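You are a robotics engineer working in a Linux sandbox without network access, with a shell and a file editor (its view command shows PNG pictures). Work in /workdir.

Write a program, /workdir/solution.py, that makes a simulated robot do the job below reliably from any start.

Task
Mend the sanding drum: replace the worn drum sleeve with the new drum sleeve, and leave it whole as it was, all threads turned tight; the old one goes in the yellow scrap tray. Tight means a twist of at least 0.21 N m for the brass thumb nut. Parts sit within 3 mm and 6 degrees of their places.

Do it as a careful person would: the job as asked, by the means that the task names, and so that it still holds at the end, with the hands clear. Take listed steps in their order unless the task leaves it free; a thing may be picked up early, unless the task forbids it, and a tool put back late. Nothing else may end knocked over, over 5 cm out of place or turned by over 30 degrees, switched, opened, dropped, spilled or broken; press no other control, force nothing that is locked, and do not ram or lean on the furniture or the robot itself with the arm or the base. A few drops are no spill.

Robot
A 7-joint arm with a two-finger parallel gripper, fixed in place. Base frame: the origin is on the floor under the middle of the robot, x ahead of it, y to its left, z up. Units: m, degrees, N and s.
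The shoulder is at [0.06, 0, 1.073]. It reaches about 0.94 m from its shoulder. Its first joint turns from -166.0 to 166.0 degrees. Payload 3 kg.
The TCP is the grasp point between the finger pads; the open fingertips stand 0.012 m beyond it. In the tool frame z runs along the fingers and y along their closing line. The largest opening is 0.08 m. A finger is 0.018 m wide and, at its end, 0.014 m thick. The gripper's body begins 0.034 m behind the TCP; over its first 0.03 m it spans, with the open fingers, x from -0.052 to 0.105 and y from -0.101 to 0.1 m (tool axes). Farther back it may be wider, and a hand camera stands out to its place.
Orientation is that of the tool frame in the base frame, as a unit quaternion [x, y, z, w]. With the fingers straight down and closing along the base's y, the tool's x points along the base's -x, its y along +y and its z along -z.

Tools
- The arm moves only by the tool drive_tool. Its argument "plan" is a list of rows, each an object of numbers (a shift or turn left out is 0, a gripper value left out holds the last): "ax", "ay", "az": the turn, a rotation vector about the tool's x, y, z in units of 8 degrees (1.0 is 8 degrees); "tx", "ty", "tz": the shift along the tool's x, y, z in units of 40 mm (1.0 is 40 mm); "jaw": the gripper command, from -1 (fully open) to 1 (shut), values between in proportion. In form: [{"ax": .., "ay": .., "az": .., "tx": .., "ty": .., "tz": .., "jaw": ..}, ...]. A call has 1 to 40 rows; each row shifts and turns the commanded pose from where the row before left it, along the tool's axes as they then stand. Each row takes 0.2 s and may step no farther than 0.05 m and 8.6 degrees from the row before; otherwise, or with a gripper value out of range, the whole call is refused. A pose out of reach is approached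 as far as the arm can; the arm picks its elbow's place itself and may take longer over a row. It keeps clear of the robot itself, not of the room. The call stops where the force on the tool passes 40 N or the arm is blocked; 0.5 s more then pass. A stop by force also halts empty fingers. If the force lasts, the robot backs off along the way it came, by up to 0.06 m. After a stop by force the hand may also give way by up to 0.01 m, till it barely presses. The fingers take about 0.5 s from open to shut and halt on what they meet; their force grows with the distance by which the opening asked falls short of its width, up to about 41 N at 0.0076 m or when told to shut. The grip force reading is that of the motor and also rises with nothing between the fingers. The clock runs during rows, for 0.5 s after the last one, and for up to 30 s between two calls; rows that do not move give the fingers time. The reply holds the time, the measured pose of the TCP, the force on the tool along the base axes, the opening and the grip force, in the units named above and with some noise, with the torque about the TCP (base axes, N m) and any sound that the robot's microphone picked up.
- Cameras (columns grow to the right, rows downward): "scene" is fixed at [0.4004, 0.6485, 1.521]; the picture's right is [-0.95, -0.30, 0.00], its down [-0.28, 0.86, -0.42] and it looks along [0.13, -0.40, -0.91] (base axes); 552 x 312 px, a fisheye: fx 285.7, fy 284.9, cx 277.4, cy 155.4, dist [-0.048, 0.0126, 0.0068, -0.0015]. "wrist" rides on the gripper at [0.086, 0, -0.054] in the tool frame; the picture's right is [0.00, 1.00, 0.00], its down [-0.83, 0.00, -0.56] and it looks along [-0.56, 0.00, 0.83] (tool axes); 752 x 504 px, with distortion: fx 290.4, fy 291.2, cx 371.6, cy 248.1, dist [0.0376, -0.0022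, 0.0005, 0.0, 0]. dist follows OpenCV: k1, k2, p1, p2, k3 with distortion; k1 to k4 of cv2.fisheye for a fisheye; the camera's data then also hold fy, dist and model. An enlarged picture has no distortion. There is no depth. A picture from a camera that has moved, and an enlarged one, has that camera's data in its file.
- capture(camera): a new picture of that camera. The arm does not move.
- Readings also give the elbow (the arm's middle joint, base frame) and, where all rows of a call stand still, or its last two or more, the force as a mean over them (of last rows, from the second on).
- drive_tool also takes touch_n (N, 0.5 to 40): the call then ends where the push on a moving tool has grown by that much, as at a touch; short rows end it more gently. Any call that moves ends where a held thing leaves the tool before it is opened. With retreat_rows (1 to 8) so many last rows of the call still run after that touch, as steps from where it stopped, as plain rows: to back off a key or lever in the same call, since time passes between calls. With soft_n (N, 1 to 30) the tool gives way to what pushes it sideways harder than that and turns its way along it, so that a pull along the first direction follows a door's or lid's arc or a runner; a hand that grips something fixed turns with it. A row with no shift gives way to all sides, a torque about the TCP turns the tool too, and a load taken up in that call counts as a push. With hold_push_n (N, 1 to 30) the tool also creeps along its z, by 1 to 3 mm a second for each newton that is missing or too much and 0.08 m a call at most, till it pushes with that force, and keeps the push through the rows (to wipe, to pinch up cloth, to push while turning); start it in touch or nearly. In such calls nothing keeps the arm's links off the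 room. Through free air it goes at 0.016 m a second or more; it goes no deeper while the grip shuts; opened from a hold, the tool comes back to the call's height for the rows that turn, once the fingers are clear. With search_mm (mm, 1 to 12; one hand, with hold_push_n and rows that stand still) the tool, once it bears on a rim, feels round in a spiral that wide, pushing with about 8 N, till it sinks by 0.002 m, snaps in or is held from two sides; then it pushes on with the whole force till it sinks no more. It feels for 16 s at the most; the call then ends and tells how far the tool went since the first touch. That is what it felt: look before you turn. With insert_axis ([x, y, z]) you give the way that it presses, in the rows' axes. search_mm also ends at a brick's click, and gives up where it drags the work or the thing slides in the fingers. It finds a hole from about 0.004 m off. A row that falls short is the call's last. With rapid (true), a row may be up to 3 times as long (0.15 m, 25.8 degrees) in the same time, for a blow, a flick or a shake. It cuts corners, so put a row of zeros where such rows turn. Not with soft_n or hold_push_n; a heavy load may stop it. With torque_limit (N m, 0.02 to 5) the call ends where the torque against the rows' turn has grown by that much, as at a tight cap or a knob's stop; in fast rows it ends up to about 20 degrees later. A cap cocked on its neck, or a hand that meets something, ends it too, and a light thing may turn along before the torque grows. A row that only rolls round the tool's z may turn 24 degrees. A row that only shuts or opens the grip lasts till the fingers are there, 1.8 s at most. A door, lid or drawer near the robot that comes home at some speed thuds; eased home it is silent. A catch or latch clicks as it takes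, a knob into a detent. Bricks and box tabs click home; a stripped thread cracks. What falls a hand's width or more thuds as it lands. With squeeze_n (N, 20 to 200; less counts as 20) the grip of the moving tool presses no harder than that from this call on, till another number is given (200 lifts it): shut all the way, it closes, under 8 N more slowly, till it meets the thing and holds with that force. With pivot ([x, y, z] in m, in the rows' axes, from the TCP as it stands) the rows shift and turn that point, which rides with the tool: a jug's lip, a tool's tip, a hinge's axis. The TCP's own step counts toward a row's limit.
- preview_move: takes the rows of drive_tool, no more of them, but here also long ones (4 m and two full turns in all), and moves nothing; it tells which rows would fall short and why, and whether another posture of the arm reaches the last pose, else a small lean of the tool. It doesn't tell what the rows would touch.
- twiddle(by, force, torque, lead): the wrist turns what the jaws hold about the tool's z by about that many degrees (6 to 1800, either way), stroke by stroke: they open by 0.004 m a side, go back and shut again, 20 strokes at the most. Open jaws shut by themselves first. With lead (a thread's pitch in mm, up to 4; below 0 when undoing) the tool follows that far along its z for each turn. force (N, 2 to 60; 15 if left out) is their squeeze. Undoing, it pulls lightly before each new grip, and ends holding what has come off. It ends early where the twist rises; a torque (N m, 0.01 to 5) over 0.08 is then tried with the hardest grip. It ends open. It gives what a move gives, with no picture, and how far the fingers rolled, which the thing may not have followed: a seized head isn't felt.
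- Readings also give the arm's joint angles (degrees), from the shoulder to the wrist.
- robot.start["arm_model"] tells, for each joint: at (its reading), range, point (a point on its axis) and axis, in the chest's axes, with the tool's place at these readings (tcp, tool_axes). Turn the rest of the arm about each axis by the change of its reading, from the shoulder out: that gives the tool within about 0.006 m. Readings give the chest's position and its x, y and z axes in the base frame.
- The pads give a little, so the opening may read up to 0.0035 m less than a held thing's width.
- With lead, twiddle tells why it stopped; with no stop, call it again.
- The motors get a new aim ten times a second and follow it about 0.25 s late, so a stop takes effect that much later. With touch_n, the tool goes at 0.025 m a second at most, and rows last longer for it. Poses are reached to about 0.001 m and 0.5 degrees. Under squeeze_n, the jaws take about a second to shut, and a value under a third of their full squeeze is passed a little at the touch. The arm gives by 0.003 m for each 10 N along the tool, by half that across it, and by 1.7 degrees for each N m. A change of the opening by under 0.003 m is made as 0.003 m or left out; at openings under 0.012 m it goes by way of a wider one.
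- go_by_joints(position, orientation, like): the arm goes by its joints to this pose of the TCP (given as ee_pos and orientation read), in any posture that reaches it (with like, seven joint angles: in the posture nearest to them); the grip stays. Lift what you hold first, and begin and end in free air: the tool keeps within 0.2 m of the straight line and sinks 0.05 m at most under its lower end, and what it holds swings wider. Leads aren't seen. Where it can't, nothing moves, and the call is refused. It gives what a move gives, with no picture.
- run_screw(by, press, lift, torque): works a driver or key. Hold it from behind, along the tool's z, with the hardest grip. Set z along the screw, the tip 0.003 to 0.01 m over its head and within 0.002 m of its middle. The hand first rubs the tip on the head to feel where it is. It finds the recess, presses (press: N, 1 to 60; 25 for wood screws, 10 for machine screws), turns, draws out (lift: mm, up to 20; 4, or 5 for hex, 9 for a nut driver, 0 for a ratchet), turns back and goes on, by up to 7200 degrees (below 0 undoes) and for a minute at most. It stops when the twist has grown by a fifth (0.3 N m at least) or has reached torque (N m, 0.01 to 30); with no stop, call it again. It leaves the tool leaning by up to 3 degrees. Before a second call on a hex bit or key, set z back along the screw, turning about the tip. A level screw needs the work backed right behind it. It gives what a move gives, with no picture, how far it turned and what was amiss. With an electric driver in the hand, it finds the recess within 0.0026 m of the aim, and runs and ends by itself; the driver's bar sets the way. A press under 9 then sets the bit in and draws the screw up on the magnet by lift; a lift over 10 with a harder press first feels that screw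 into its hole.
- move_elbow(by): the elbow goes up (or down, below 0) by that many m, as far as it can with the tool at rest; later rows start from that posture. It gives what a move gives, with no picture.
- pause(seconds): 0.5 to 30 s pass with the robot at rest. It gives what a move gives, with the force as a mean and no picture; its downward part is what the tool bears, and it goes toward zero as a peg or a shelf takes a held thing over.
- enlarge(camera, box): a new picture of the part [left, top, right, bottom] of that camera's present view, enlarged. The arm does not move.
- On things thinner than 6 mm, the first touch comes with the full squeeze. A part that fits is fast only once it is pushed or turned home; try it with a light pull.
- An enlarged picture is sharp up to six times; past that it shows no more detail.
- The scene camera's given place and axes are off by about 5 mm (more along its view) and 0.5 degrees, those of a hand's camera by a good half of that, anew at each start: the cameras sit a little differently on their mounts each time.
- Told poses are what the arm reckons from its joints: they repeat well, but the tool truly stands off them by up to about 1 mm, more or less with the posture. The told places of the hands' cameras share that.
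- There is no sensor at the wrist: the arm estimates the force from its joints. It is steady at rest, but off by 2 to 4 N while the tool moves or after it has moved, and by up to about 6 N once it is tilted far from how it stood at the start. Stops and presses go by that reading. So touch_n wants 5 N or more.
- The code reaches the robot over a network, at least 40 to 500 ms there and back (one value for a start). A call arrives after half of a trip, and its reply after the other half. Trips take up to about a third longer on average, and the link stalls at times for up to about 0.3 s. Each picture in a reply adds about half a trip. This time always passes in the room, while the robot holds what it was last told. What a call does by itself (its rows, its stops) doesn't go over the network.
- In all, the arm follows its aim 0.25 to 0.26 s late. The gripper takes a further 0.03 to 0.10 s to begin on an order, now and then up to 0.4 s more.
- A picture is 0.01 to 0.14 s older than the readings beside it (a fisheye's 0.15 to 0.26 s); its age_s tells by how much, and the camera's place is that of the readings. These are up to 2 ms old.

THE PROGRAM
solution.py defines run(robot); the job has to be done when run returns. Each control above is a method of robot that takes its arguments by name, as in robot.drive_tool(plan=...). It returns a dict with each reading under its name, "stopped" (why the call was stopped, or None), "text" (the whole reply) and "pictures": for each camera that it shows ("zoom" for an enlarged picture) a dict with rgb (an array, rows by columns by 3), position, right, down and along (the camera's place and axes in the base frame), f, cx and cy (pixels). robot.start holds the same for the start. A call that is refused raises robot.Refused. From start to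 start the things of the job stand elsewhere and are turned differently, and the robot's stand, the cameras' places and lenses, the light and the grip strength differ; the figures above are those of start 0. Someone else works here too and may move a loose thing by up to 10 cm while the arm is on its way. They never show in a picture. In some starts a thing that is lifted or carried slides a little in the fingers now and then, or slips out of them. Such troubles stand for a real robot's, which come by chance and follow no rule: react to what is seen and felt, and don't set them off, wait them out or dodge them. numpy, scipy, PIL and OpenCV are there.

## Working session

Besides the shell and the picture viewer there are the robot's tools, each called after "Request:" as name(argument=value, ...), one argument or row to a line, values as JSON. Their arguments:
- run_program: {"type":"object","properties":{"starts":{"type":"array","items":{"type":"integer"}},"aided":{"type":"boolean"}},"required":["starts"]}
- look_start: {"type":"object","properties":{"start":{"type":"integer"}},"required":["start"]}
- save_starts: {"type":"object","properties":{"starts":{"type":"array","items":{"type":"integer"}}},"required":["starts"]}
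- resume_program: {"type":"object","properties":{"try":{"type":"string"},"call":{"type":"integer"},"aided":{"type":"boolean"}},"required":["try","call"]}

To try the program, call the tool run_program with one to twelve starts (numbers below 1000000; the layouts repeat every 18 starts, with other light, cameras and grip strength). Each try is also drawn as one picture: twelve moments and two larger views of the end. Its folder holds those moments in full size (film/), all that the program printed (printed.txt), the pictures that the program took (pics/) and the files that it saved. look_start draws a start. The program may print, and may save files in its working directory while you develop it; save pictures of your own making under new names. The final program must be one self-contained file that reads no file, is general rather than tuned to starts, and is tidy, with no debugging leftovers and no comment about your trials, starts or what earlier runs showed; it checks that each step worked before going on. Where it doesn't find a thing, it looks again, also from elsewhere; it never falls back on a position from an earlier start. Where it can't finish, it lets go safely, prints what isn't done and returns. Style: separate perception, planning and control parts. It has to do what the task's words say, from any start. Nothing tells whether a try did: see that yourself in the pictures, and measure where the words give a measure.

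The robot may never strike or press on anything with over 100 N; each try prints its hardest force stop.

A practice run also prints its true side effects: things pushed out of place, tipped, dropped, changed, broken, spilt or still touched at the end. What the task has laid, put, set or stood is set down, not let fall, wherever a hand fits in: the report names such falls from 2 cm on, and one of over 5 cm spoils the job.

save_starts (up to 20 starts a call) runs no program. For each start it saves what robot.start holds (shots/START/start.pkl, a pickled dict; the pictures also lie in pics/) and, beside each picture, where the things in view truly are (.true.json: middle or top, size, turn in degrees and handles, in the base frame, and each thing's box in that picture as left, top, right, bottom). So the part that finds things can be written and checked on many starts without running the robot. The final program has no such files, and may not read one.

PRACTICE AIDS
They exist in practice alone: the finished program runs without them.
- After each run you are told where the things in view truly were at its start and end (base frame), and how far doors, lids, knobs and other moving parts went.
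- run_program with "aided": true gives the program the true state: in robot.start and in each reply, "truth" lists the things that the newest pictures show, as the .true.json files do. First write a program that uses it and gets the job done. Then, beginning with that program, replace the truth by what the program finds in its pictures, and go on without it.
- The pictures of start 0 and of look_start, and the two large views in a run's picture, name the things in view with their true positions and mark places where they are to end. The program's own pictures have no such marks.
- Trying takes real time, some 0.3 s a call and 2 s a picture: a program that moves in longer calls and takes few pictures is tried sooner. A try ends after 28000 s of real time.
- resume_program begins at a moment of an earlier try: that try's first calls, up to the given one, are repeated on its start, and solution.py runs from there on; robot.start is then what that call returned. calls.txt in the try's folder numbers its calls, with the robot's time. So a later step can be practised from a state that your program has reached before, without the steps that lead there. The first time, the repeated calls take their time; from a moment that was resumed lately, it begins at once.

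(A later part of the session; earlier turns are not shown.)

Request:
run_program(
  starts=[0,1,4,8,12,3],
  aided=true,
)

```text
start 0: the program ran to its end; ended at 569 s after 363 calls; force stops 0; side effects: none; picture: runs/014_start0/film.png
truly, at the start (base frame, m): new drum sleeve middle [0.643, 0.395, 0.794], turned 166.0 degrees; clamp washer middle [0.534, 0.562, 0.867], turned -45.0 degrees; brass thumb nut middle [0.534, 0.562, 0.88], turned -45.0 degrees; worn drum sleeve middle [0.534, 0.562, 0.825], turned -45.0 degrees; yellow scrap tray top [0.382, 0.714, 0.761], turned -45.0 degrees
truly, at the end (base frame, m): new drum sleeve middle [0.533, 0.558, 0.825], turned 178.0 degrees; worn drum sleeve middle [0.378, 0.711, 0.798], turned -33.0 degrees; yellow scrap tray top [0.382, 0.714, 0.761], turned -45.0 degrees; sanding drum middle [0.533, 0.558, 0.821], turned -45.0 degrees; sanding drum kit board middle [0.534, 0.562, 0.748], turned -45.0 degrees; yellow scrap tray middle [0.382, 0.714, 0.774], turned -45.0 degrees; sanding drum leaflet middle [0.644, 0.814, 0.873], turned -34.0 degrees
find and measure the drum
find the new sleeve and the tray
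unscrew the nut
take the nut off
take the washer off
put the worn sleeve in the scrap tray
fit the new sleeve
  trouble: the new sleeve does not sit in its place
  trouble: the new sleeve does not sit in its place
  trouble: the part has slipped out of the fingers
  trouble: the new sleeve does not sit in its place
  trouble: the new sleeve does not sit in its place
Stopped: it failed too often. Not done: fit the new sleeve; fit the washer; start the nut on its thread; turn the nut tight; check the result.
calls 363 pics 70 clock 569.1

start 1: the program ran to its end; ended at 449 s after 327 calls; force stops 0; side effects: none; picture: runs/014_start1/film.png
truly, at the start (base frame, m): new drum sleeve middle [0.617, 0.44, 0.794], turned -17.0 degrees; clamp washer middle [0.428, 0.597, 0.867], turned -45.0 degrees; brass thumb nut middle [0.428, 0.597, 0.88], turned -45.0 degrees; worn drum sleeve middle [0.428, 0.597, 0.825], turned -45.0 degrees; yellow scrap tray top [0.276, 0.749, 0.761], turned -45.0 degrees; sanding drum middle [0.428, 0.597, 0.821], turned -45.0 degrees; sanding drum kit board middle [0.428, 0.597, 0.748], turned -45.0 degrees; yellow scrap tray middle [0.276, 0.749, 0.774], turned -45.0 degrees
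truly, at the end (base frame, m): new drum sleeve middle [0.429, 0.595, 0.825], turned 7.0 degrees; clamp washer middle [0.406, 0.363, 0.744], turned -63.0 degrees; brass thumb nut middle [0.299, 0.469, 0.748], turned 17.0 degrees; worn drum sleeve middle [0.274, 0.747, 0.798], turned -28.0 degrees; yellow scrap tray top [0.276, 0.749, 0.761], turned -45.0 degrees; sanding drum middle [0.428, 0.595, 0.821], turned -45.0 degrees; sanding drum kit board middle [0.428, 0.597, 0.748], turned -45.0 degrees; yellow scrap tray middle [0.276, 0.749, 0.774], turned -45.0 degrees; sanding drum leaflet middle [0.571, 0.835, 0.873], turned -59.0 degrees
find and measure the drum
find the new sleeve and the tray
unscrew the nut
take the nut off
take the washer off
put the worn sleeve in the scrap tray
fit the new sleeve
  trouble: the new sleeve does not sit in its place
  trouble: the new sleeve does not sit in its place
  trouble: the new sleeve does not sit in its place
  trouble: the new sleeve does not sit in its place
  trouble: the new sleeve does not sit in its place
Stopped: it failed too often. Not done: fit the new sleeve; fit the washer; start the nut on its thread; turn the nut tight; check the result.
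calls 327 pics 65 clock 448.9

start 4: the program ran to its end; ended at 532 s after 323 calls; force stops 0; side effects: none; picture: runs/014_start4/film.png
truly, at the start (base frame, m): new drum sleeve middle [0.752, 0.441, 0.794], turned -44.0 degrees; clamp washer middle [0.534, 0.562, 0.867], turned -45.0 degrees; brass thumb nut middle [0.534, 0.562, 0.88], turned -45.0 degrees; worn drum sleeve middle [0.534, 0.562, 0.825], turned -45.0 degrees; yellow scrap tray top [0.382, 0.714, 0.761], turned -45.0 degrees; sanding drum middle [0.534, 0.562, 0.821], turned -45.0 degrees; sanding drum kit board middle [0.534, 0.562, 0.748], turned -45.0 degrees
truly, at the end (base frame, m): new drum sleeve middle [0.533, 0.564, 0.825], turned -27.0 degrees; clamp washer middle [0.302, 0.54, 0.744], turned -28.0 degrees; brass thumb nut middle [0.409, 0.436, 0.748], turned 6.0 degrees; worn drum sleeve middle [0.38, 0.713, 0.798], turned -28.0 degrees; yellow scrap tray top [0.382, 0.714, 0.761], turned -45.0 degrees; sanding drum middle [0.533, 0.564, 0.821], turned -45.0 degrees; sanding drum kit board middle [0.534, 0.562, 0.748], turned -45.0 degrees; yellow scrap tray middle [0.382, 0.714, 0.774], turned -45.0 degrees; sanding drum leaflet middle [0.653, 0.855, 0.873], turned -46.0 degrees
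find and measure the drum
find the new sleeve and the tray
unscrew the nut
take the nut off
take the washer off
put the worn sleeve in the scrap tray
fit the new sleeve
  trouble: the new sleeve does not sit in its place
  trouble: the new sleeve does not sit in its place
  trouble: the new sleeve does not sit in its place
  trouble: the new sleeve does not sit in its place
  trouble: the new sleeve does not sit in its place
Stopped: it failed too often. Not done: fit the new sleeve; fit the washer; start the nut on its thread; turn the nut tight; check the result.
calls 323 pics 60 clock 532.2

start 8: the program ran to its end; ended at 441 s after 328 calls; force stops 0; side effects: none; picture: runs/014_start8/film.png
truly, at the start (base frame, m): new drum sleeve middle [0.586, -0.033, 0.794], turned -88.0 degrees; clamp washer middle [0.625, 0.07, 0.867], turned -90.0 degrees; brass thumb nut middle [0.625, 0.07, 0.88], turned -90.0 degrees; worn drum sleeve middle [0.625, 0.07, 0.825], turned -90.0 degrees; yellow scrap tray top [0.625, 0.285, 0.761], turned -90.0 degrees; yellow scrap tray middle [0.625, 0.285, 0.774], turned -90.0 degrees; sanding drum middle [0.625, 0.07, 0.821], turned -90.0 degrees; sanding drum kit board middle [0.625, 0.07, 0.748], turned -90.0 degrees
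truly, at the end (base frame, m): new drum sleeve middle [0.62, 0.064, 0.825], turned -121.0 degrees; clamp washer middle [0.441, 0.215, 0.744], turned -68.0 degrees; brass thumb nut middle [0.441, 0.065, 0.748], turned -36.0 degrees; worn drum sleeve middle [0.624, 0.285, 0.798], turned -70.0 degrees; yellow scrap tray top [0.625, 0.285, 0.761], turned -90.0 degrees; sanding drum middle [0.621, 0.064, 0.821], turned -90.0 degrees; sanding drum kit board middle [0.625, 0.07, 0.748], turned -90.0 degrees; yellow scrap tray middle [0.625, 0.285, 0.774], turned -90.0 degrees; sanding drum leaflet middle [0.892, 0.067, 0.873], turned -84.0 degrees
find and measure the drum
find the new sleeve and the tray
unscrew the nut
take the nut off
take the washer off
put the worn sleeve in the scrap tray
fit the new sleeve
  trouble: the new sleeve does not sit in its place
  trouble: the new sleeve does not sit in its place
  trouble: the new sleeve does not sit in its place
  trouble: the new sleeve does not sit in its place
  trouble: the new sleeve does not sit in its place
Stopped: it failed too often. Not done: fit the new sleeve; fit the washer; start the nut on its thread; turn the nut tight; check the result.
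calls 328 pics 67 clock 441.4

start 12: the program ran to its end; ended at 399 s after 255 calls; force stops 2, the hardest at 40 N; side effects: none; picture: runs/014_start12/film.png
truly, at the start (base frame, m): new drum sleeve middle [0.556, 0.564, 0.794], turned 18.0 degrees; clamp washer middle [0.428, 0.668, 0.867], turned -45.0 degrees; brass thumb nut middle [0.428, 0.668, 0.88], turned -45.0 degrees; worn drum sleeve middle [0.428, 0.668, 0.825], turned -45.0 degrees; yellow scrap tray top [0.276, 0.82, 0.761], turned -45.0 degrees
truly, at the end (base frame, m): new drum sleeve middle [0.556, 0.564, 0.794], turned 18.0 degrees; clamp washer middle [0.197, 0.648, 0.744], turned -29.0 degrees; brass thumb nut middle [0.302, 0.541, 0.748], turned 22.0 degrees; worn drum sleeve middle [0.323, 0.4, 0.767], turned -33.0 degrees; yellow scrap tray top [0.276, 0.82, 0.761], turned -45.0 degrees; sanding drum middle [0.428, 0.669, 0.821], turned -45.0 degrees; sanding drum kit board middle [0.428, 0.668, 0.748], turned -45.0 degrees; yellow scrap tray middle [0.276, 0.82, 0.774], turned -45.0 degrees; sanding drum leaflet middle [0.588, 0.888, 0.873], turned -33.0 degrees
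find and measure the drum
find the new sleeve and the tray
unscrew the nut
take the nut off
take the washer off
put the worn sleeve in the scrap tray
  trouble: the scrap tray is not to be found
  trouble: the part has slipped out of the fingers
  trouble: the worn sleeve is not to be found
  trouble: the arm was stopped: stopped in row 12: the force on the tool passed its limit at 40 N (the readings are from after the stop); the commanded pose is now the measured one
  trouble: the arm was stopped: stopped in row 12: the force on the tool passed its limit at 40 N (the readings are from after the stop); the commanded pose is now the measured one
  trouble: the worn sleeve is not to be found
Stopped: it failed too often. Not done: put the worn sleeve in the scrap tray; fit the new sleeve; fit the washer; start the nut on its thread; turn the nut tight; check the result.
calls 255 pics 69 clock 398.5

start 3: the program ran to its end; ended at 497 s after 345 calls; force stops 0; side effects: none; picture: runs/014_start3/film.png
truly, at the start (base frame, m): new drum sleeve middle [0.59, 0.443, 0.794], turned 86.0 degrees; clamp washer middle [0.499, 0.527, 0.867], turned -45.0 degrees; brass thumb nut middle [0.499, 0.527, 0.88], turned -45.0 degrees; worn drum sleeve middle [0.499, 0.527, 0.825], turned -45.0 degrees; yellow scrap tray top [0.347, 0.679, 0.761], turned -45.0 degrees; sanding drum middle [0.499, 0.527, 0.821], turned -45.0 degrees; yellow scrap tray middle [0.347, 0.679, 0.774], turned -45.0 degrees; sanding drum kit board middle [0.499, 0.527, 0.748], turned -45.0 degrees
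truly, at the end (base frame, m): new drum sleeve middle [0.5, 0.524, 0.825], turned 38.0 degrees; clamp washer middle [0.478, 0.29, 0.744], turned -60.0 degrees; brass thumb nut middle [0.371, 0.396, 0.748], turned 6.0 degrees; worn drum sleeve middle [0.348, 0.677, 0.798], turned -28.0 degrees; yellow scrap tray top [0.347, 0.679, 0.761], turned -45.0 degrees; sanding drum middle [0.5, 0.524, 0.821], turned -45.0 degrees; sanding drum kit board middle [0.499, 0.527, 0.748], turned -45.0 degrees; sanding drum leaflet middle [0.597, 0.761, 0.873], turned -42.0 degrees; yellow scrap tray middle [0.347, 0.679, 0.774], turned -45.0 degrees
find and measure the drum
find the new sleeve and the tray
unscrew the nut
take the nut off
take the washer off
put the worn sleeve in the scrap tray
fit the new sleeve
  trouble: the new sleeve does not sit in its place
  trouble: the new sleeve does not sit in its place
  trouble: the new sleeve does not sit in its place
  trouble: the new sleeve does not sit in its place
  trouble: the new sleeve does not sit in its place
Stopped: it failed too often. Not done: fit the new sleeve; fit the washer; start the nut on its thread; turn the nut tight; check the result.
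calls 345 pics 71 clock 497.2
```

```bash
cd /workdir && cut -c1-210 runs/014_start1/log.txt | awk 'NR<=140'
```

```text
[   0     0.0] > measure_drum 
[   0     0.0] > find_drum 
[   0     0.0]     fit WHOLE [0.4240 0.5986 0.7557] yaw 45.0 tilt 0.0 q 0.94 err_mm [-4.0 1.6 -1.3] true yaw -45.0 tilt 0 (0.2s)
[   0     0.0] > look_from_above  0.08 0.28
[   1     2.9]   drive n=10   -> [0.3821 0.5300 1.0354] yaw 58.8 lean 0.3 F[0.5 -0.5 -0.6] Tz -0.03 w 0.0799 g 0 j7 -1  
[   2     2.9]   capture pic#1 
[   2     2.9]     fit WHOLE [0.4239 0.5946 0.7571] yaw 44.7 tilt 0.0 q 0.97 err_mm [-4.1 -2.4 0.1] true yaw -45.0 tilt 0 (0.2s)
[   2     2.9] > sight_cap 
[   3     4.9]   drive n=5   -> [0.4232 0.5952 0.9777] yaw 58.7 lean 0.3 F[-0.6 -1.2 -0.4] Tz -0.01 w 0.0799 g 0 j7 -3  
[   4     4.9]   enlarge pic#2 [262, 133, 477, 280]
[   4     4.9]     fit CAP [0.4236 0.5949 0.7575] yaw 59.8 tilt 0.0 q 0.99 err_mm [-4.4 -2.1 0.5] true yaw -45.0 tilt 0 (0.4s)
[   4     4.9] > sight_cap 
[   5     8.5]   drive n=12   -> [0.4234 0.5948 0.9239] yaw -11.1 lean 0.3 F[0.6 -1.0 0.6] Tz -0.02 w 0.0799 g 0 j7 63  
[   6     8.5]   enlarge pic#3 [265, 167, 480, 352]
[   6     8.5]     fit CAP [0.4253 0.5999 0.7575] yaw 59.9 tilt 0.0 q 0.99 err_mm [-2.7 2.9 0.5] true yaw -45.0 tilt 0 (0.5s)
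[   6     8.5] > sight_cap 
[   7    12.4]   drive n=13   -> [0.4253 0.6001 0.9237] yaw 68.7 lean 0.1 F[0.7 0.1 0.1] Tz -0.04 w 0.0799 g 0 j7 -11  
[   8    12.4]   enlarge pic#4 [265, 165, 480, 352]
[   8    12.4]     fit CAP [0.4242 0.5942 0.7577] yaw 59.8 tilt 0.0 q 0.99 err_mm [-3.8 -2.8 0.7] true yaw -45.0 tilt 0 (0.5s)
[   8    12.4] > sight_cap 
[   9    16.1]   drive n=12   -> [0.4238 0.5943 0.9236] yaw -211.2 lean 0.3 F[1.5 0.0 -0.8] Tz -0.06 w 0.0799 g 0 j7 -86  
[  10    16.1]   enlarge pic#5 [266, 166, 481, 353]
[  10    16.1]     fit CAP [0.4294 0.5927 0.7578] yaw 59.8 tilt 0.0 q 0.96 err_mm [1.4 -4.3 0.8] true yaw -45.0 tilt 0 (0.6s)
[  11    19.9]   drive n=12   -> [0.4286 0.5966 0.9189] yaw 57.7 lean 0.4 F[0.7 -0.1 -0.3] Tz -0.05 w 0.0799 g 0 j7 -2  
[  12    21.4]   drive n=1 {'squeeze_n': 200} jaw=1.00 -> [0.4284 0.5966 0.9186] yaw 57.9 lean 0.3 F[1.1 -0.3 -0.2] Tz -0.02 w 0.0000 g 30 j7 -2  
[  13    24.5]   drive n=18 {'touch_n': 5}  -> [0.4278 0.5966 0.8998] yaw 57.9 lean 0.3 F[0.1 -1.0 1.9] Tz 0.13 w 0.0000 g 29 j7 -2 STOP stopped in row 12: the force on the tool changed by as much as was asked;
[  14    25.7]   drive n=9 {'touch_n': 5}  -> [0.4277 0.5966 0.8998] yaw 57.9 lean 0.3 F[0.2 -0.9 1.7] Tz 0.10 w 0.0000 g 29 j7 -2 STOP stopped in row 3: the force on the tool changed by as much as was asked; t
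[  15    26.8]   drive n=2   -> [0.4280 0.5967 0.9483] yaw 58.4 lean 0.5 F[0.6 0.7 -1.2] Tz -0.12 w 0.0000 g 29 j7 -1  
[  16    28.1]   drive n=1  jaw=-1.00 -> [0.4278 0.5966 0.9487] yaw 58.4 lean 0.4 F[0.6 0.9 -0.9] Tz -0.05 w 0.0799 g 0 j7 -1  
[  16    28.1] > survey 
[  16    28.1] > look_from_above  0.17 0.3
[  17    30.3]   drive n=8   -> [0.3386 0.4519 1.0566] yaw 58.4 lean 0.4 F[-0.7 0.6 -0.4] Tz -0.15 w 0.0799 g 0 j7 0  
[  18    30.3]   capture pic#6 
[  18    30.3]     fit TRAY [0.2743 0.7550 0.7494] yaw -224.9 tilt 0.0 q 0.97 err_mm [-1.7 6.0 -7.6] true yaw -45.0 tilt 0 (0.1s)
[  18    30.3] > search new sleeve 
[  18    30.3] > spot new sleeve 
[  18    30.3]     fit SLEEVE [0.6200 0.4382 0.7546] yaw 0.0 tilt 0.0 q 0.90 err_mm [3.0 -1.8 -2.4] true yaw -17.0 tilt 0 (0.0s)
[  18    30.3]     fit SLEEVE [0.6200 0.4382 0.7546] yaw 0.0 tilt 0.0 q 0.90 err_mm [3.0 -1.8 -2.4] true yaw -17.0 tilt 0 (0.0s)
[  18    30.3]     fit SLEEVE [0.6200 0.4382 0.7546] yaw 0.0 tilt 0.0 q 0.90 err_mm [3.0 -1.8 -2.4] true yaw -17.0 tilt 0 (0.0s)
[  18    30.3]     fit SLEEVE [0.6200 0.4382 0.7546] yaw 0.0 tilt 0.0 q 0.90 err_mm [3.0 -1.8 -2.4] true yaw -17.0 tilt 0 (0.0s)
[  18    30.3]     fit SLEEVE [0.6200 0.4382 0.7546] yaw 0.0 tilt 0.0 q 0.90 err_mm [3.0 -1.8 -2.4] true yaw -17.0 tilt 0 (0.0s)
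[  18    30.3]     fit SLEEVE [0.6200 0.4382 0.7546] yaw 0.0 tilt 0.0 q 0.90 err_mm [3.0 -1.8 -2.4] true yaw -17.0 tilt 0 (0.0s)
[  18    30.3]     fit SLEEVE None q 0.00 (0.0s)
[  18    30.3]     fit SLEEVE None q 0.00 (0.0s)
[  18    30.3] < spot = True
[  18    30.3] > unscrew 
[  18    30.3] > grip_nut 1
[  19    32.5]   drive n=1  jaw=-0.15 -> [0.3387 0.4520 1.0566] yaw 58.4 lean 0.5 F[-0.6 0.6 -0.4] Tz -0.15 w 0.0461 g 0 j7 0  
[  20    34.7]   drive n=8   -> [0.4278 0.5967 0.9157] yaw 14.9 lean 0.5 F[1.1 -0.4 0.4] Tz -0.03 w 0.0461 g 0 j7 40  
[  21    34.7]   enlarge pic#7 [273, 213, 488, 357]
[  21    34.7]     fit NUT [0.4282 0.5964 0.8720] yaw 59.9 tilt 0.0 q 0.88 err_mm [0.2 -0.6 -0.0] true yaw -45.0 tilt 0 (0.3s)
[  22    37.0]   drive n=6 {'touch_n': 6}  -> [0.4282 0.5968 0.8856] yaw 0.1 lean 0.5 F[0.0 -0.4 1.0] Tz 0.12 w 0.0461 g 0 j7 54  
[  23    37.0]   enlarge pic#8 [273, 280, 488, 424]
[  23    37.0]     fit NUT [0.4282 0.5964 0.8722] yaw 60.5 tilt 0.0 q 0.84 err_mm [0.2 -0.6 0.2] true yaw -45.0 tilt 0 (0.2s)
[  24    38.2]   drive n=1   -> [0.4282 0.5969 0.8859] yaw 0.7 lean 0.5 F[-0.5 -0.1 1.1] Tz 0.11 w 0.0461 g 0 j7 54  
[  25    39.0]   drive n=1   -> [0.4284 0.5969 0.8872] yaw 0.7 lean 0.4 F[-0.3 -0.5 0.0] Tz 0.06 w 0.0461 g 0 j7 53  
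[  26    39.8]   drive n=1   -> [0.4279 0.5961 0.8864] yaw 0.7 lean 0.3 F[0.6 -0.7 0.1] Tz 0.00 w 0.0461 g 0 j7 53  
[  27    40.8]   drive n=1 {'squeeze_n': 200} jaw=1.00 -> [0.4280 0.5968 0.8865] yaw 0.3 lean 0.3 F[0.8 2.2 0.0] Tz -0.08 w 0.0326 g 38 j7 53  
[  27    40.8] > turn_nut 30
[  28    42.6]   drive n=6   -> [0.4279 0.5969 0.8866] yaw 30.2 lean 0.2 F[2.6 3.4 0.1] Tz -0.12 w 0.0326 g 38 j7 26  
[  28    42.6] < turn_nut = False
[  28    42.6] > turn_nut 150
[  29    44.9]   drive n=8   -> [0.4272 0.5969 0.8873] yaw -179.8 lean 0.1 F[1.1 3.4 -0.2] Tz -0.11 w 0.0326 g 38 j7 -111  
[  29    44.9] < turn_nut = False
[  29    44.9] > grip_nut 1
[  30    46.3]   drive n=1  jaw=-0.15 -> [0.4271 0.5969 0.8873] yaw -179.5 lean 0.1 F[-0.2 -0.4 -0.4] Tz -0.08 w 0.0455 g 0 j7 -112  
[  31    48.7]   drive n=9   -> [0.4283 0.5957 0.8875] yaw -0.1 lean 0.3 F[1.2 -1.1 0.4] Tz -0.16 w 0.0455 g 0 j7 54  
[  32    48.7]   enlarge pic#9 [277, 277, 492, 421]
[  32    48.7]     fit NUT [0.4281 0.5963 0.8727] yaw -120.0 tilt 0.0 q 0.80 err_mm [0.1 -0.7 -0.3] true yaw 135.0 tilt 0 (0.2s)
[  33    49.9]   drive n=1   -> [0.4273 0.5963 0.8868] yaw -0.3 lean 0.3 F[0.6 -0.7 0.6] Tz -0.10 w 0.0455 g 0 j7 55  
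[  34    50.7]   drive n=1   -> [0.4285 0.5961 0.8881] yaw 0.3 lean 0.2 F[0.0 -0.8 0.2] Tz -0.21 w 0.0455 g 0 j7 54  
[  35    51.5]   drive n=1   -> [0.4280 0.5957 0.8875] yaw -0.1 lean 0.1 F[0.6 -0.5 -0.2] Tz -0.19 w 0.0455 g 0 j7 55  
[  36    52.3]   drive n=1   -> [0.4281 0.5966 0.8868] yaw -0.1 lean 0.1 F[0.4 -1.3 0.1] Tz -0.15 w 0.0455 g 0 j7 55  
[  37    53.3]   drive n=1 {'squeeze_n': 200} jaw=1.00 -> [0.4280 0.5967 0.8868] yaw -0.1 lean 0.1 F[0.0 -1.8 0.8] Tz -0.12 w 0.0326 g 38 j7 55  
[  37    53.3] > turn_nut 180
[  38    55.7]   drive n=9   -> [0.4272 0.5968 0.8878] yaw -179.8 lean 0.2 F[-1.2 2.1 0.6] Tz -0.15 w 0.0326 g 38 j7 -111  
[  38    55.7] < turn_nut = False
[  38    55.7] > grip_nut 1
[  39    56.7]   drive n=1  jaw=-0.15 -> [0.4283 0.5959 0.8878] yaw -180.2 lean 0.2 F[0.3 0.1 0.3] Tz -0.13 w 0.0455 g 0 j7 -110  
[  40    59.0]   drive n=8   -> [0.4278 0.5963 0.8879] yaw -0.1 lean 0.3 F[-0.1 0.1 0.4] Tz -0.14 w 0.0455 g 0 j7 54  
[  41    59.0]   enlarge pic#10 [275, 279, 490, 423]
[  41    59.0]     fit NUT [0.4282 0.5961 0.8734] yaw 60.3 tilt 0.0 q 0.80 err_mm [0.2 -0.9 0.4] true yaw -45.0 tilt 0 (0.2s)
[  42    60.3]   drive n=1 {'squeeze_n': 200} jaw=1.00 -> [0.4278 0.5965 0.8877] yaw 0.3 lean 0.3 F[1.1 2.1 -0.1] Tz -0.16 w 0.0326 g 38 j7 54  
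[  42    60.3] > turn_nut 180
[  43    62.7]   drive n=9   -> [0.4275 0.5968 0.8885] yaw -179.5 lean 0.3 F[-2.9 -0.2 0.6] Tz -0.11 w 0.0326 g 38 j7 -112  
[  43    62.7] < turn_nut = False
[  43    62.7] > grip_nut 1
[  44    63.8]   drive n=1  jaw=-0.15 -> [0.4285 0.5967 0.8884] yaw -179.9 lean 0.2 F[0.3 0.7 -0.1] Tz -0.08 w 0.0455 g 0 j7 -111  
[  45    66.0]   drive n=8   -> [0.4287 0.5966 0.8887] yaw 0.1 lean 0.3 F[0.1 0.7 0.3] Tz -0.09 w 0.0455 g 0 j7 54  
[  46    66.0]   enlarge pic#11 [273, 277, 488, 421]
[  46    66.0]     fit NUT [0.4282 0.5958 0.8742] yaw -119.9 tilt 0.0 q 0.80 err_mm [0.2 -1.2 0.2] true yaw 135.0 tilt 0 (0.2s)
[  47    67.2]   drive n=1   -> [0.4289 0.5962 0.8885] yaw 0.3 lean 0.1 F[0.2 0.4 0.8] Tz -0.12 w 0.0455 g 0 j7 54  
[  48    68.1]   drive n=1   -> [0.4278 0.5953 0.8883] yaw -0.2 lean 0.1 F[0.8 0.0 0.5] Tz -0.15 w 0.0455 g 0 j7 55  
[  49    69.0]   drive n=1   -> [0.4278 0.5953 0.8882] yaw -0.2 lean 0.1 F[0.8 0.0 0.6] Tz -0.13 w 0.0455 g 0 j7 55  
[  50    69.8]   drive n=1   -> [0.4287 0.5964 0.8891] yaw 0.5 lean 0.5 F[0.2 -0.3 0.8] Tz -0.14 w 0.0455 g 0 j7 54  
[  51    70.6]   drive n=1   -> [0.4287 0.5965 0.8894] yaw 0.3 lean 0.1 F[0.0 -0.5 0.2] Tz -0.13 w 0.0455 g 0 j7 54  
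[  52    71.6]   drive n=1 {'squeeze_n': 200} jaw=1.00 -> [0.4287 0.5966 0.8893] yaw 0.3 lean 0.1 F[0.3 0.7 0.0] Tz -0.11 w 0.0326 g 37 j7 54  
[  52    71.6] > turn_nut 180
[  53    74.0]   drive n=9   -> [0.4268 0.5966 0.8901] yaw -179.8 lean 0.3 F[-1.5 2.9 -0.3] Tz -0.07 w 0.0326 g 38 j7 -111  
[  53    74.0] < turn_nut = False
[  53    74.0] > grip_nut 1
[  54    75.0]   drive n=1  jaw=-0.15 -> [0.4285 0.5958 0.8895] yaw -179.8 lean 0.3 F[0.8 0.0 -0.6] Tz -0.08 w 0.0455 g 0 j7 -111  
[  55    77.5]   drive n=9   -> [0.4280 0.5961 0.8901] yaw -0.1 lean 0.1 F[1.0 1.3 -0.3] Tz -0.12 w 0.0455 g 0 j7 55  
[  56    77.5]   enlarge pic#12 [274, 276, 489, 420]
[  56    77.5]     fit NUT [0.4282 0.5959 0.8748] yaw 60.2 tilt 0.0 q 0.81 err_mm [0.2 -1.1 -0.2] true yaw -45.0 tilt 0 (0.2s)
[  57    78.7]   drive n=1   -> [0.4279 0.5961 0.8890] yaw 0.1 lean 0.1 F[0.8 0.7 -0.3] Tz -0.09 w 0.0455 g 0 j7 55  
[  58    80.2]   drive n=1 {'squeeze_n': 200} jaw=1.00 -> [0.4279 0.5965 0.8891] yaw 0.1 lean 0.1 F[1.1 2.5 -0.4] Tz -0.09 w 0.0326 g 38 j7 55  
[  58    80.2] > turn_nut 180
[  59    82.6]   drive n=9   -> [0.4275 0.5966 0.8900] yaw -179.7 lean 0.2 F[-0.1 2.6 0.1] Tz -0.08 w 0.0326 g 38 j7 -112  
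[  59    82.6] < turn_nut = False
[  59    82.6] > grip_nut 1
[  60    83.4]   drive n=1  jaw=-0.15 -> [0.4286 0.5955 0.8900] yaw -180.0 lean 0.2 F[-0.1 -0.2 -0.1] Tz -0.05 w 0.0455 g 0 j7 -112  
[  61    85.7]   drive n=8   -> [0.4277 0.5957 0.8909] yaw -0.0 lean 0.2 F[0.3 -0.2 -0.5] Tz -0.13 w 0.0455 g 0 j7 54  
[  62    85.7]   enlarge pic#13 [275, 276, 490, 420]
[  62    85.7]     fit NUT [0.4284 0.5960 0.8757] yaw -119.5 tilt 0.0 q 0.80 err_mm [0.4 -1.0 -0.3] true yaw 135.0 tilt 0 (0.2s)
[  63    86.8]   drive n=1   -> [0.4281 0.5962 0.8899] yaw 0.5 lean 0.0 F[0.2 -0.8 -0.2] Tz -0.15 w 0.0455 g 0 j7 54  
[  64    87.8]   drive n=1 {'squeeze_n': 200} jaw=1.00 -> [0.4280 0.5963 0.8903] yaw 0.5 lean 0.0 F[0.0 -0.2 -0.3] Tz -0.16 w 0.0326 g 38 j7 54  
[  64    87.8] > turn_nut 180
[  65    90.2]   drive n=9   -> [0.4271 0.5964 0.8913] yaw -179.0 lean 0.3 F[-2.1 2.6 -1.0] Tz 0.00 w 0.0326 g 38 j7 -112  
[  65    90.2] < turn_nut = False
[  65    90.2] > grip_nut 1
[  66    91.2]   drive n=1  jaw=-0.15 -> [0.4284 0.5960 0.8911] yaw -179.5 lean 0.3 F[0.0 -1.0 -0.7] Tz -0.07 w 0.0455 g 0 j7 -112  
[  67    93.4]   drive n=8   -> [0.4285 0.5958 0.8917] yaw 0.7 lean 0.3 F[0.5 0.5 -0.2] Tz 0.01 w 0.0455 g 0 j7 54  
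[  68    93.4]   enlarge pic#14 [275, 276, 490, 420]
[  68    93.4]     fit NUT [0.4281 0.5955 0.8765] yaw 61.0 tilt 0.0 q 0.80 err_mm [0.1 -1.5 0.5] true yaw -44.0 tilt 0 (0.1s)
[  69    94.5]   drive n=1   -> [0.4286 0.5958 0.8917] yaw 1.3 lean 0.2 F[0.3 0.4 -0.1] Tz -0.04 w 0.0455 g 0 j7 53  
[  70    95.4]   drive n=1   -> [0.4277 0.5957 0.8906] yaw 0.7 lean 0.3 F[0.6 0.6 0.1] Tz 0.00 w 0.0455 g 0 j7 54  
[  71    96.2]   drive n=1   -> [0.4276 0.5946 0.8907] yaw 0.8 lean 0.3 F[0.7 0.5 0.1] Tz 0.00 w 0.0455 g 0 j7 54  
[  72    97.0]   drive n=1   -> [0.4283 0.5957 0.8908] yaw 1.3 lean 0.3 F[0.3 0.7 0.0] Tz -0.04 w 0.0455 g 0 j7 53  
[  73    98.5]   drive n=1 {'squeeze_n': 200} jaw=1.00 -> [0.4283 0.5962 0.8908] yaw 1.3 lean 0.4 F[1.3 3.8 0.0] Tz -0.04 w 0.0326 g 38 j7 53  
[  73    98.5] > turn_nut 180
[  74   100.9]   drive n=9   -> [0.4269 0.5963 0.8915] yaw -178.9 lean 0.3 F[-3.2 2.1 -0.6] Tz -0.15 w 0.0326 g 39 j7 -112  
[  74   100.9] < turn_nut = False
[  74   100.9] > grip_nut 1
[  75   102.3]   drive n=1  jaw=-0.15 -> [0.4269 0.5962 0.8915] yaw -178.7 lean 0.3 F[0.9 0.0 -0.9] Tz -0.13 w 0.0455 g 0 j7 -112  
[  76   104.7]   drive n=9   -> [0.4285 0.5962 0.8926] yaw 0.6 lean 0.3 F[0.2 -0.1 -0.5] Tz -0.08 w 0.0455 g 0 j7 54  
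[  77   104.7]   enlarge pic#15 [272, 274, 487, 418]
[  77   104.7]     fit NUT [0.4284 0.5955 0.8774] yaw -119.1 tilt 0.0 q 0.80 err_mm [0.4 -0.5 0.4] true yaw 136.0 tilt 0 (0.2s)
[  78   105.9]   drive n=1   -> [0.4290 0.5958 0.8924] yaw 1.1 lean 0.2 F[0.0 -0.1 -0.6] Tz -0.06 w 0.0455 g 0 j7 54  
[  79   106.7]   drive n=1   -> [0.4290 0.5958 0.8924] yaw 1.1 lean 0.2 F[0.0 -0.1 -0.6] Tz -0.05 w 0.0455 g 0 j7 54  
```

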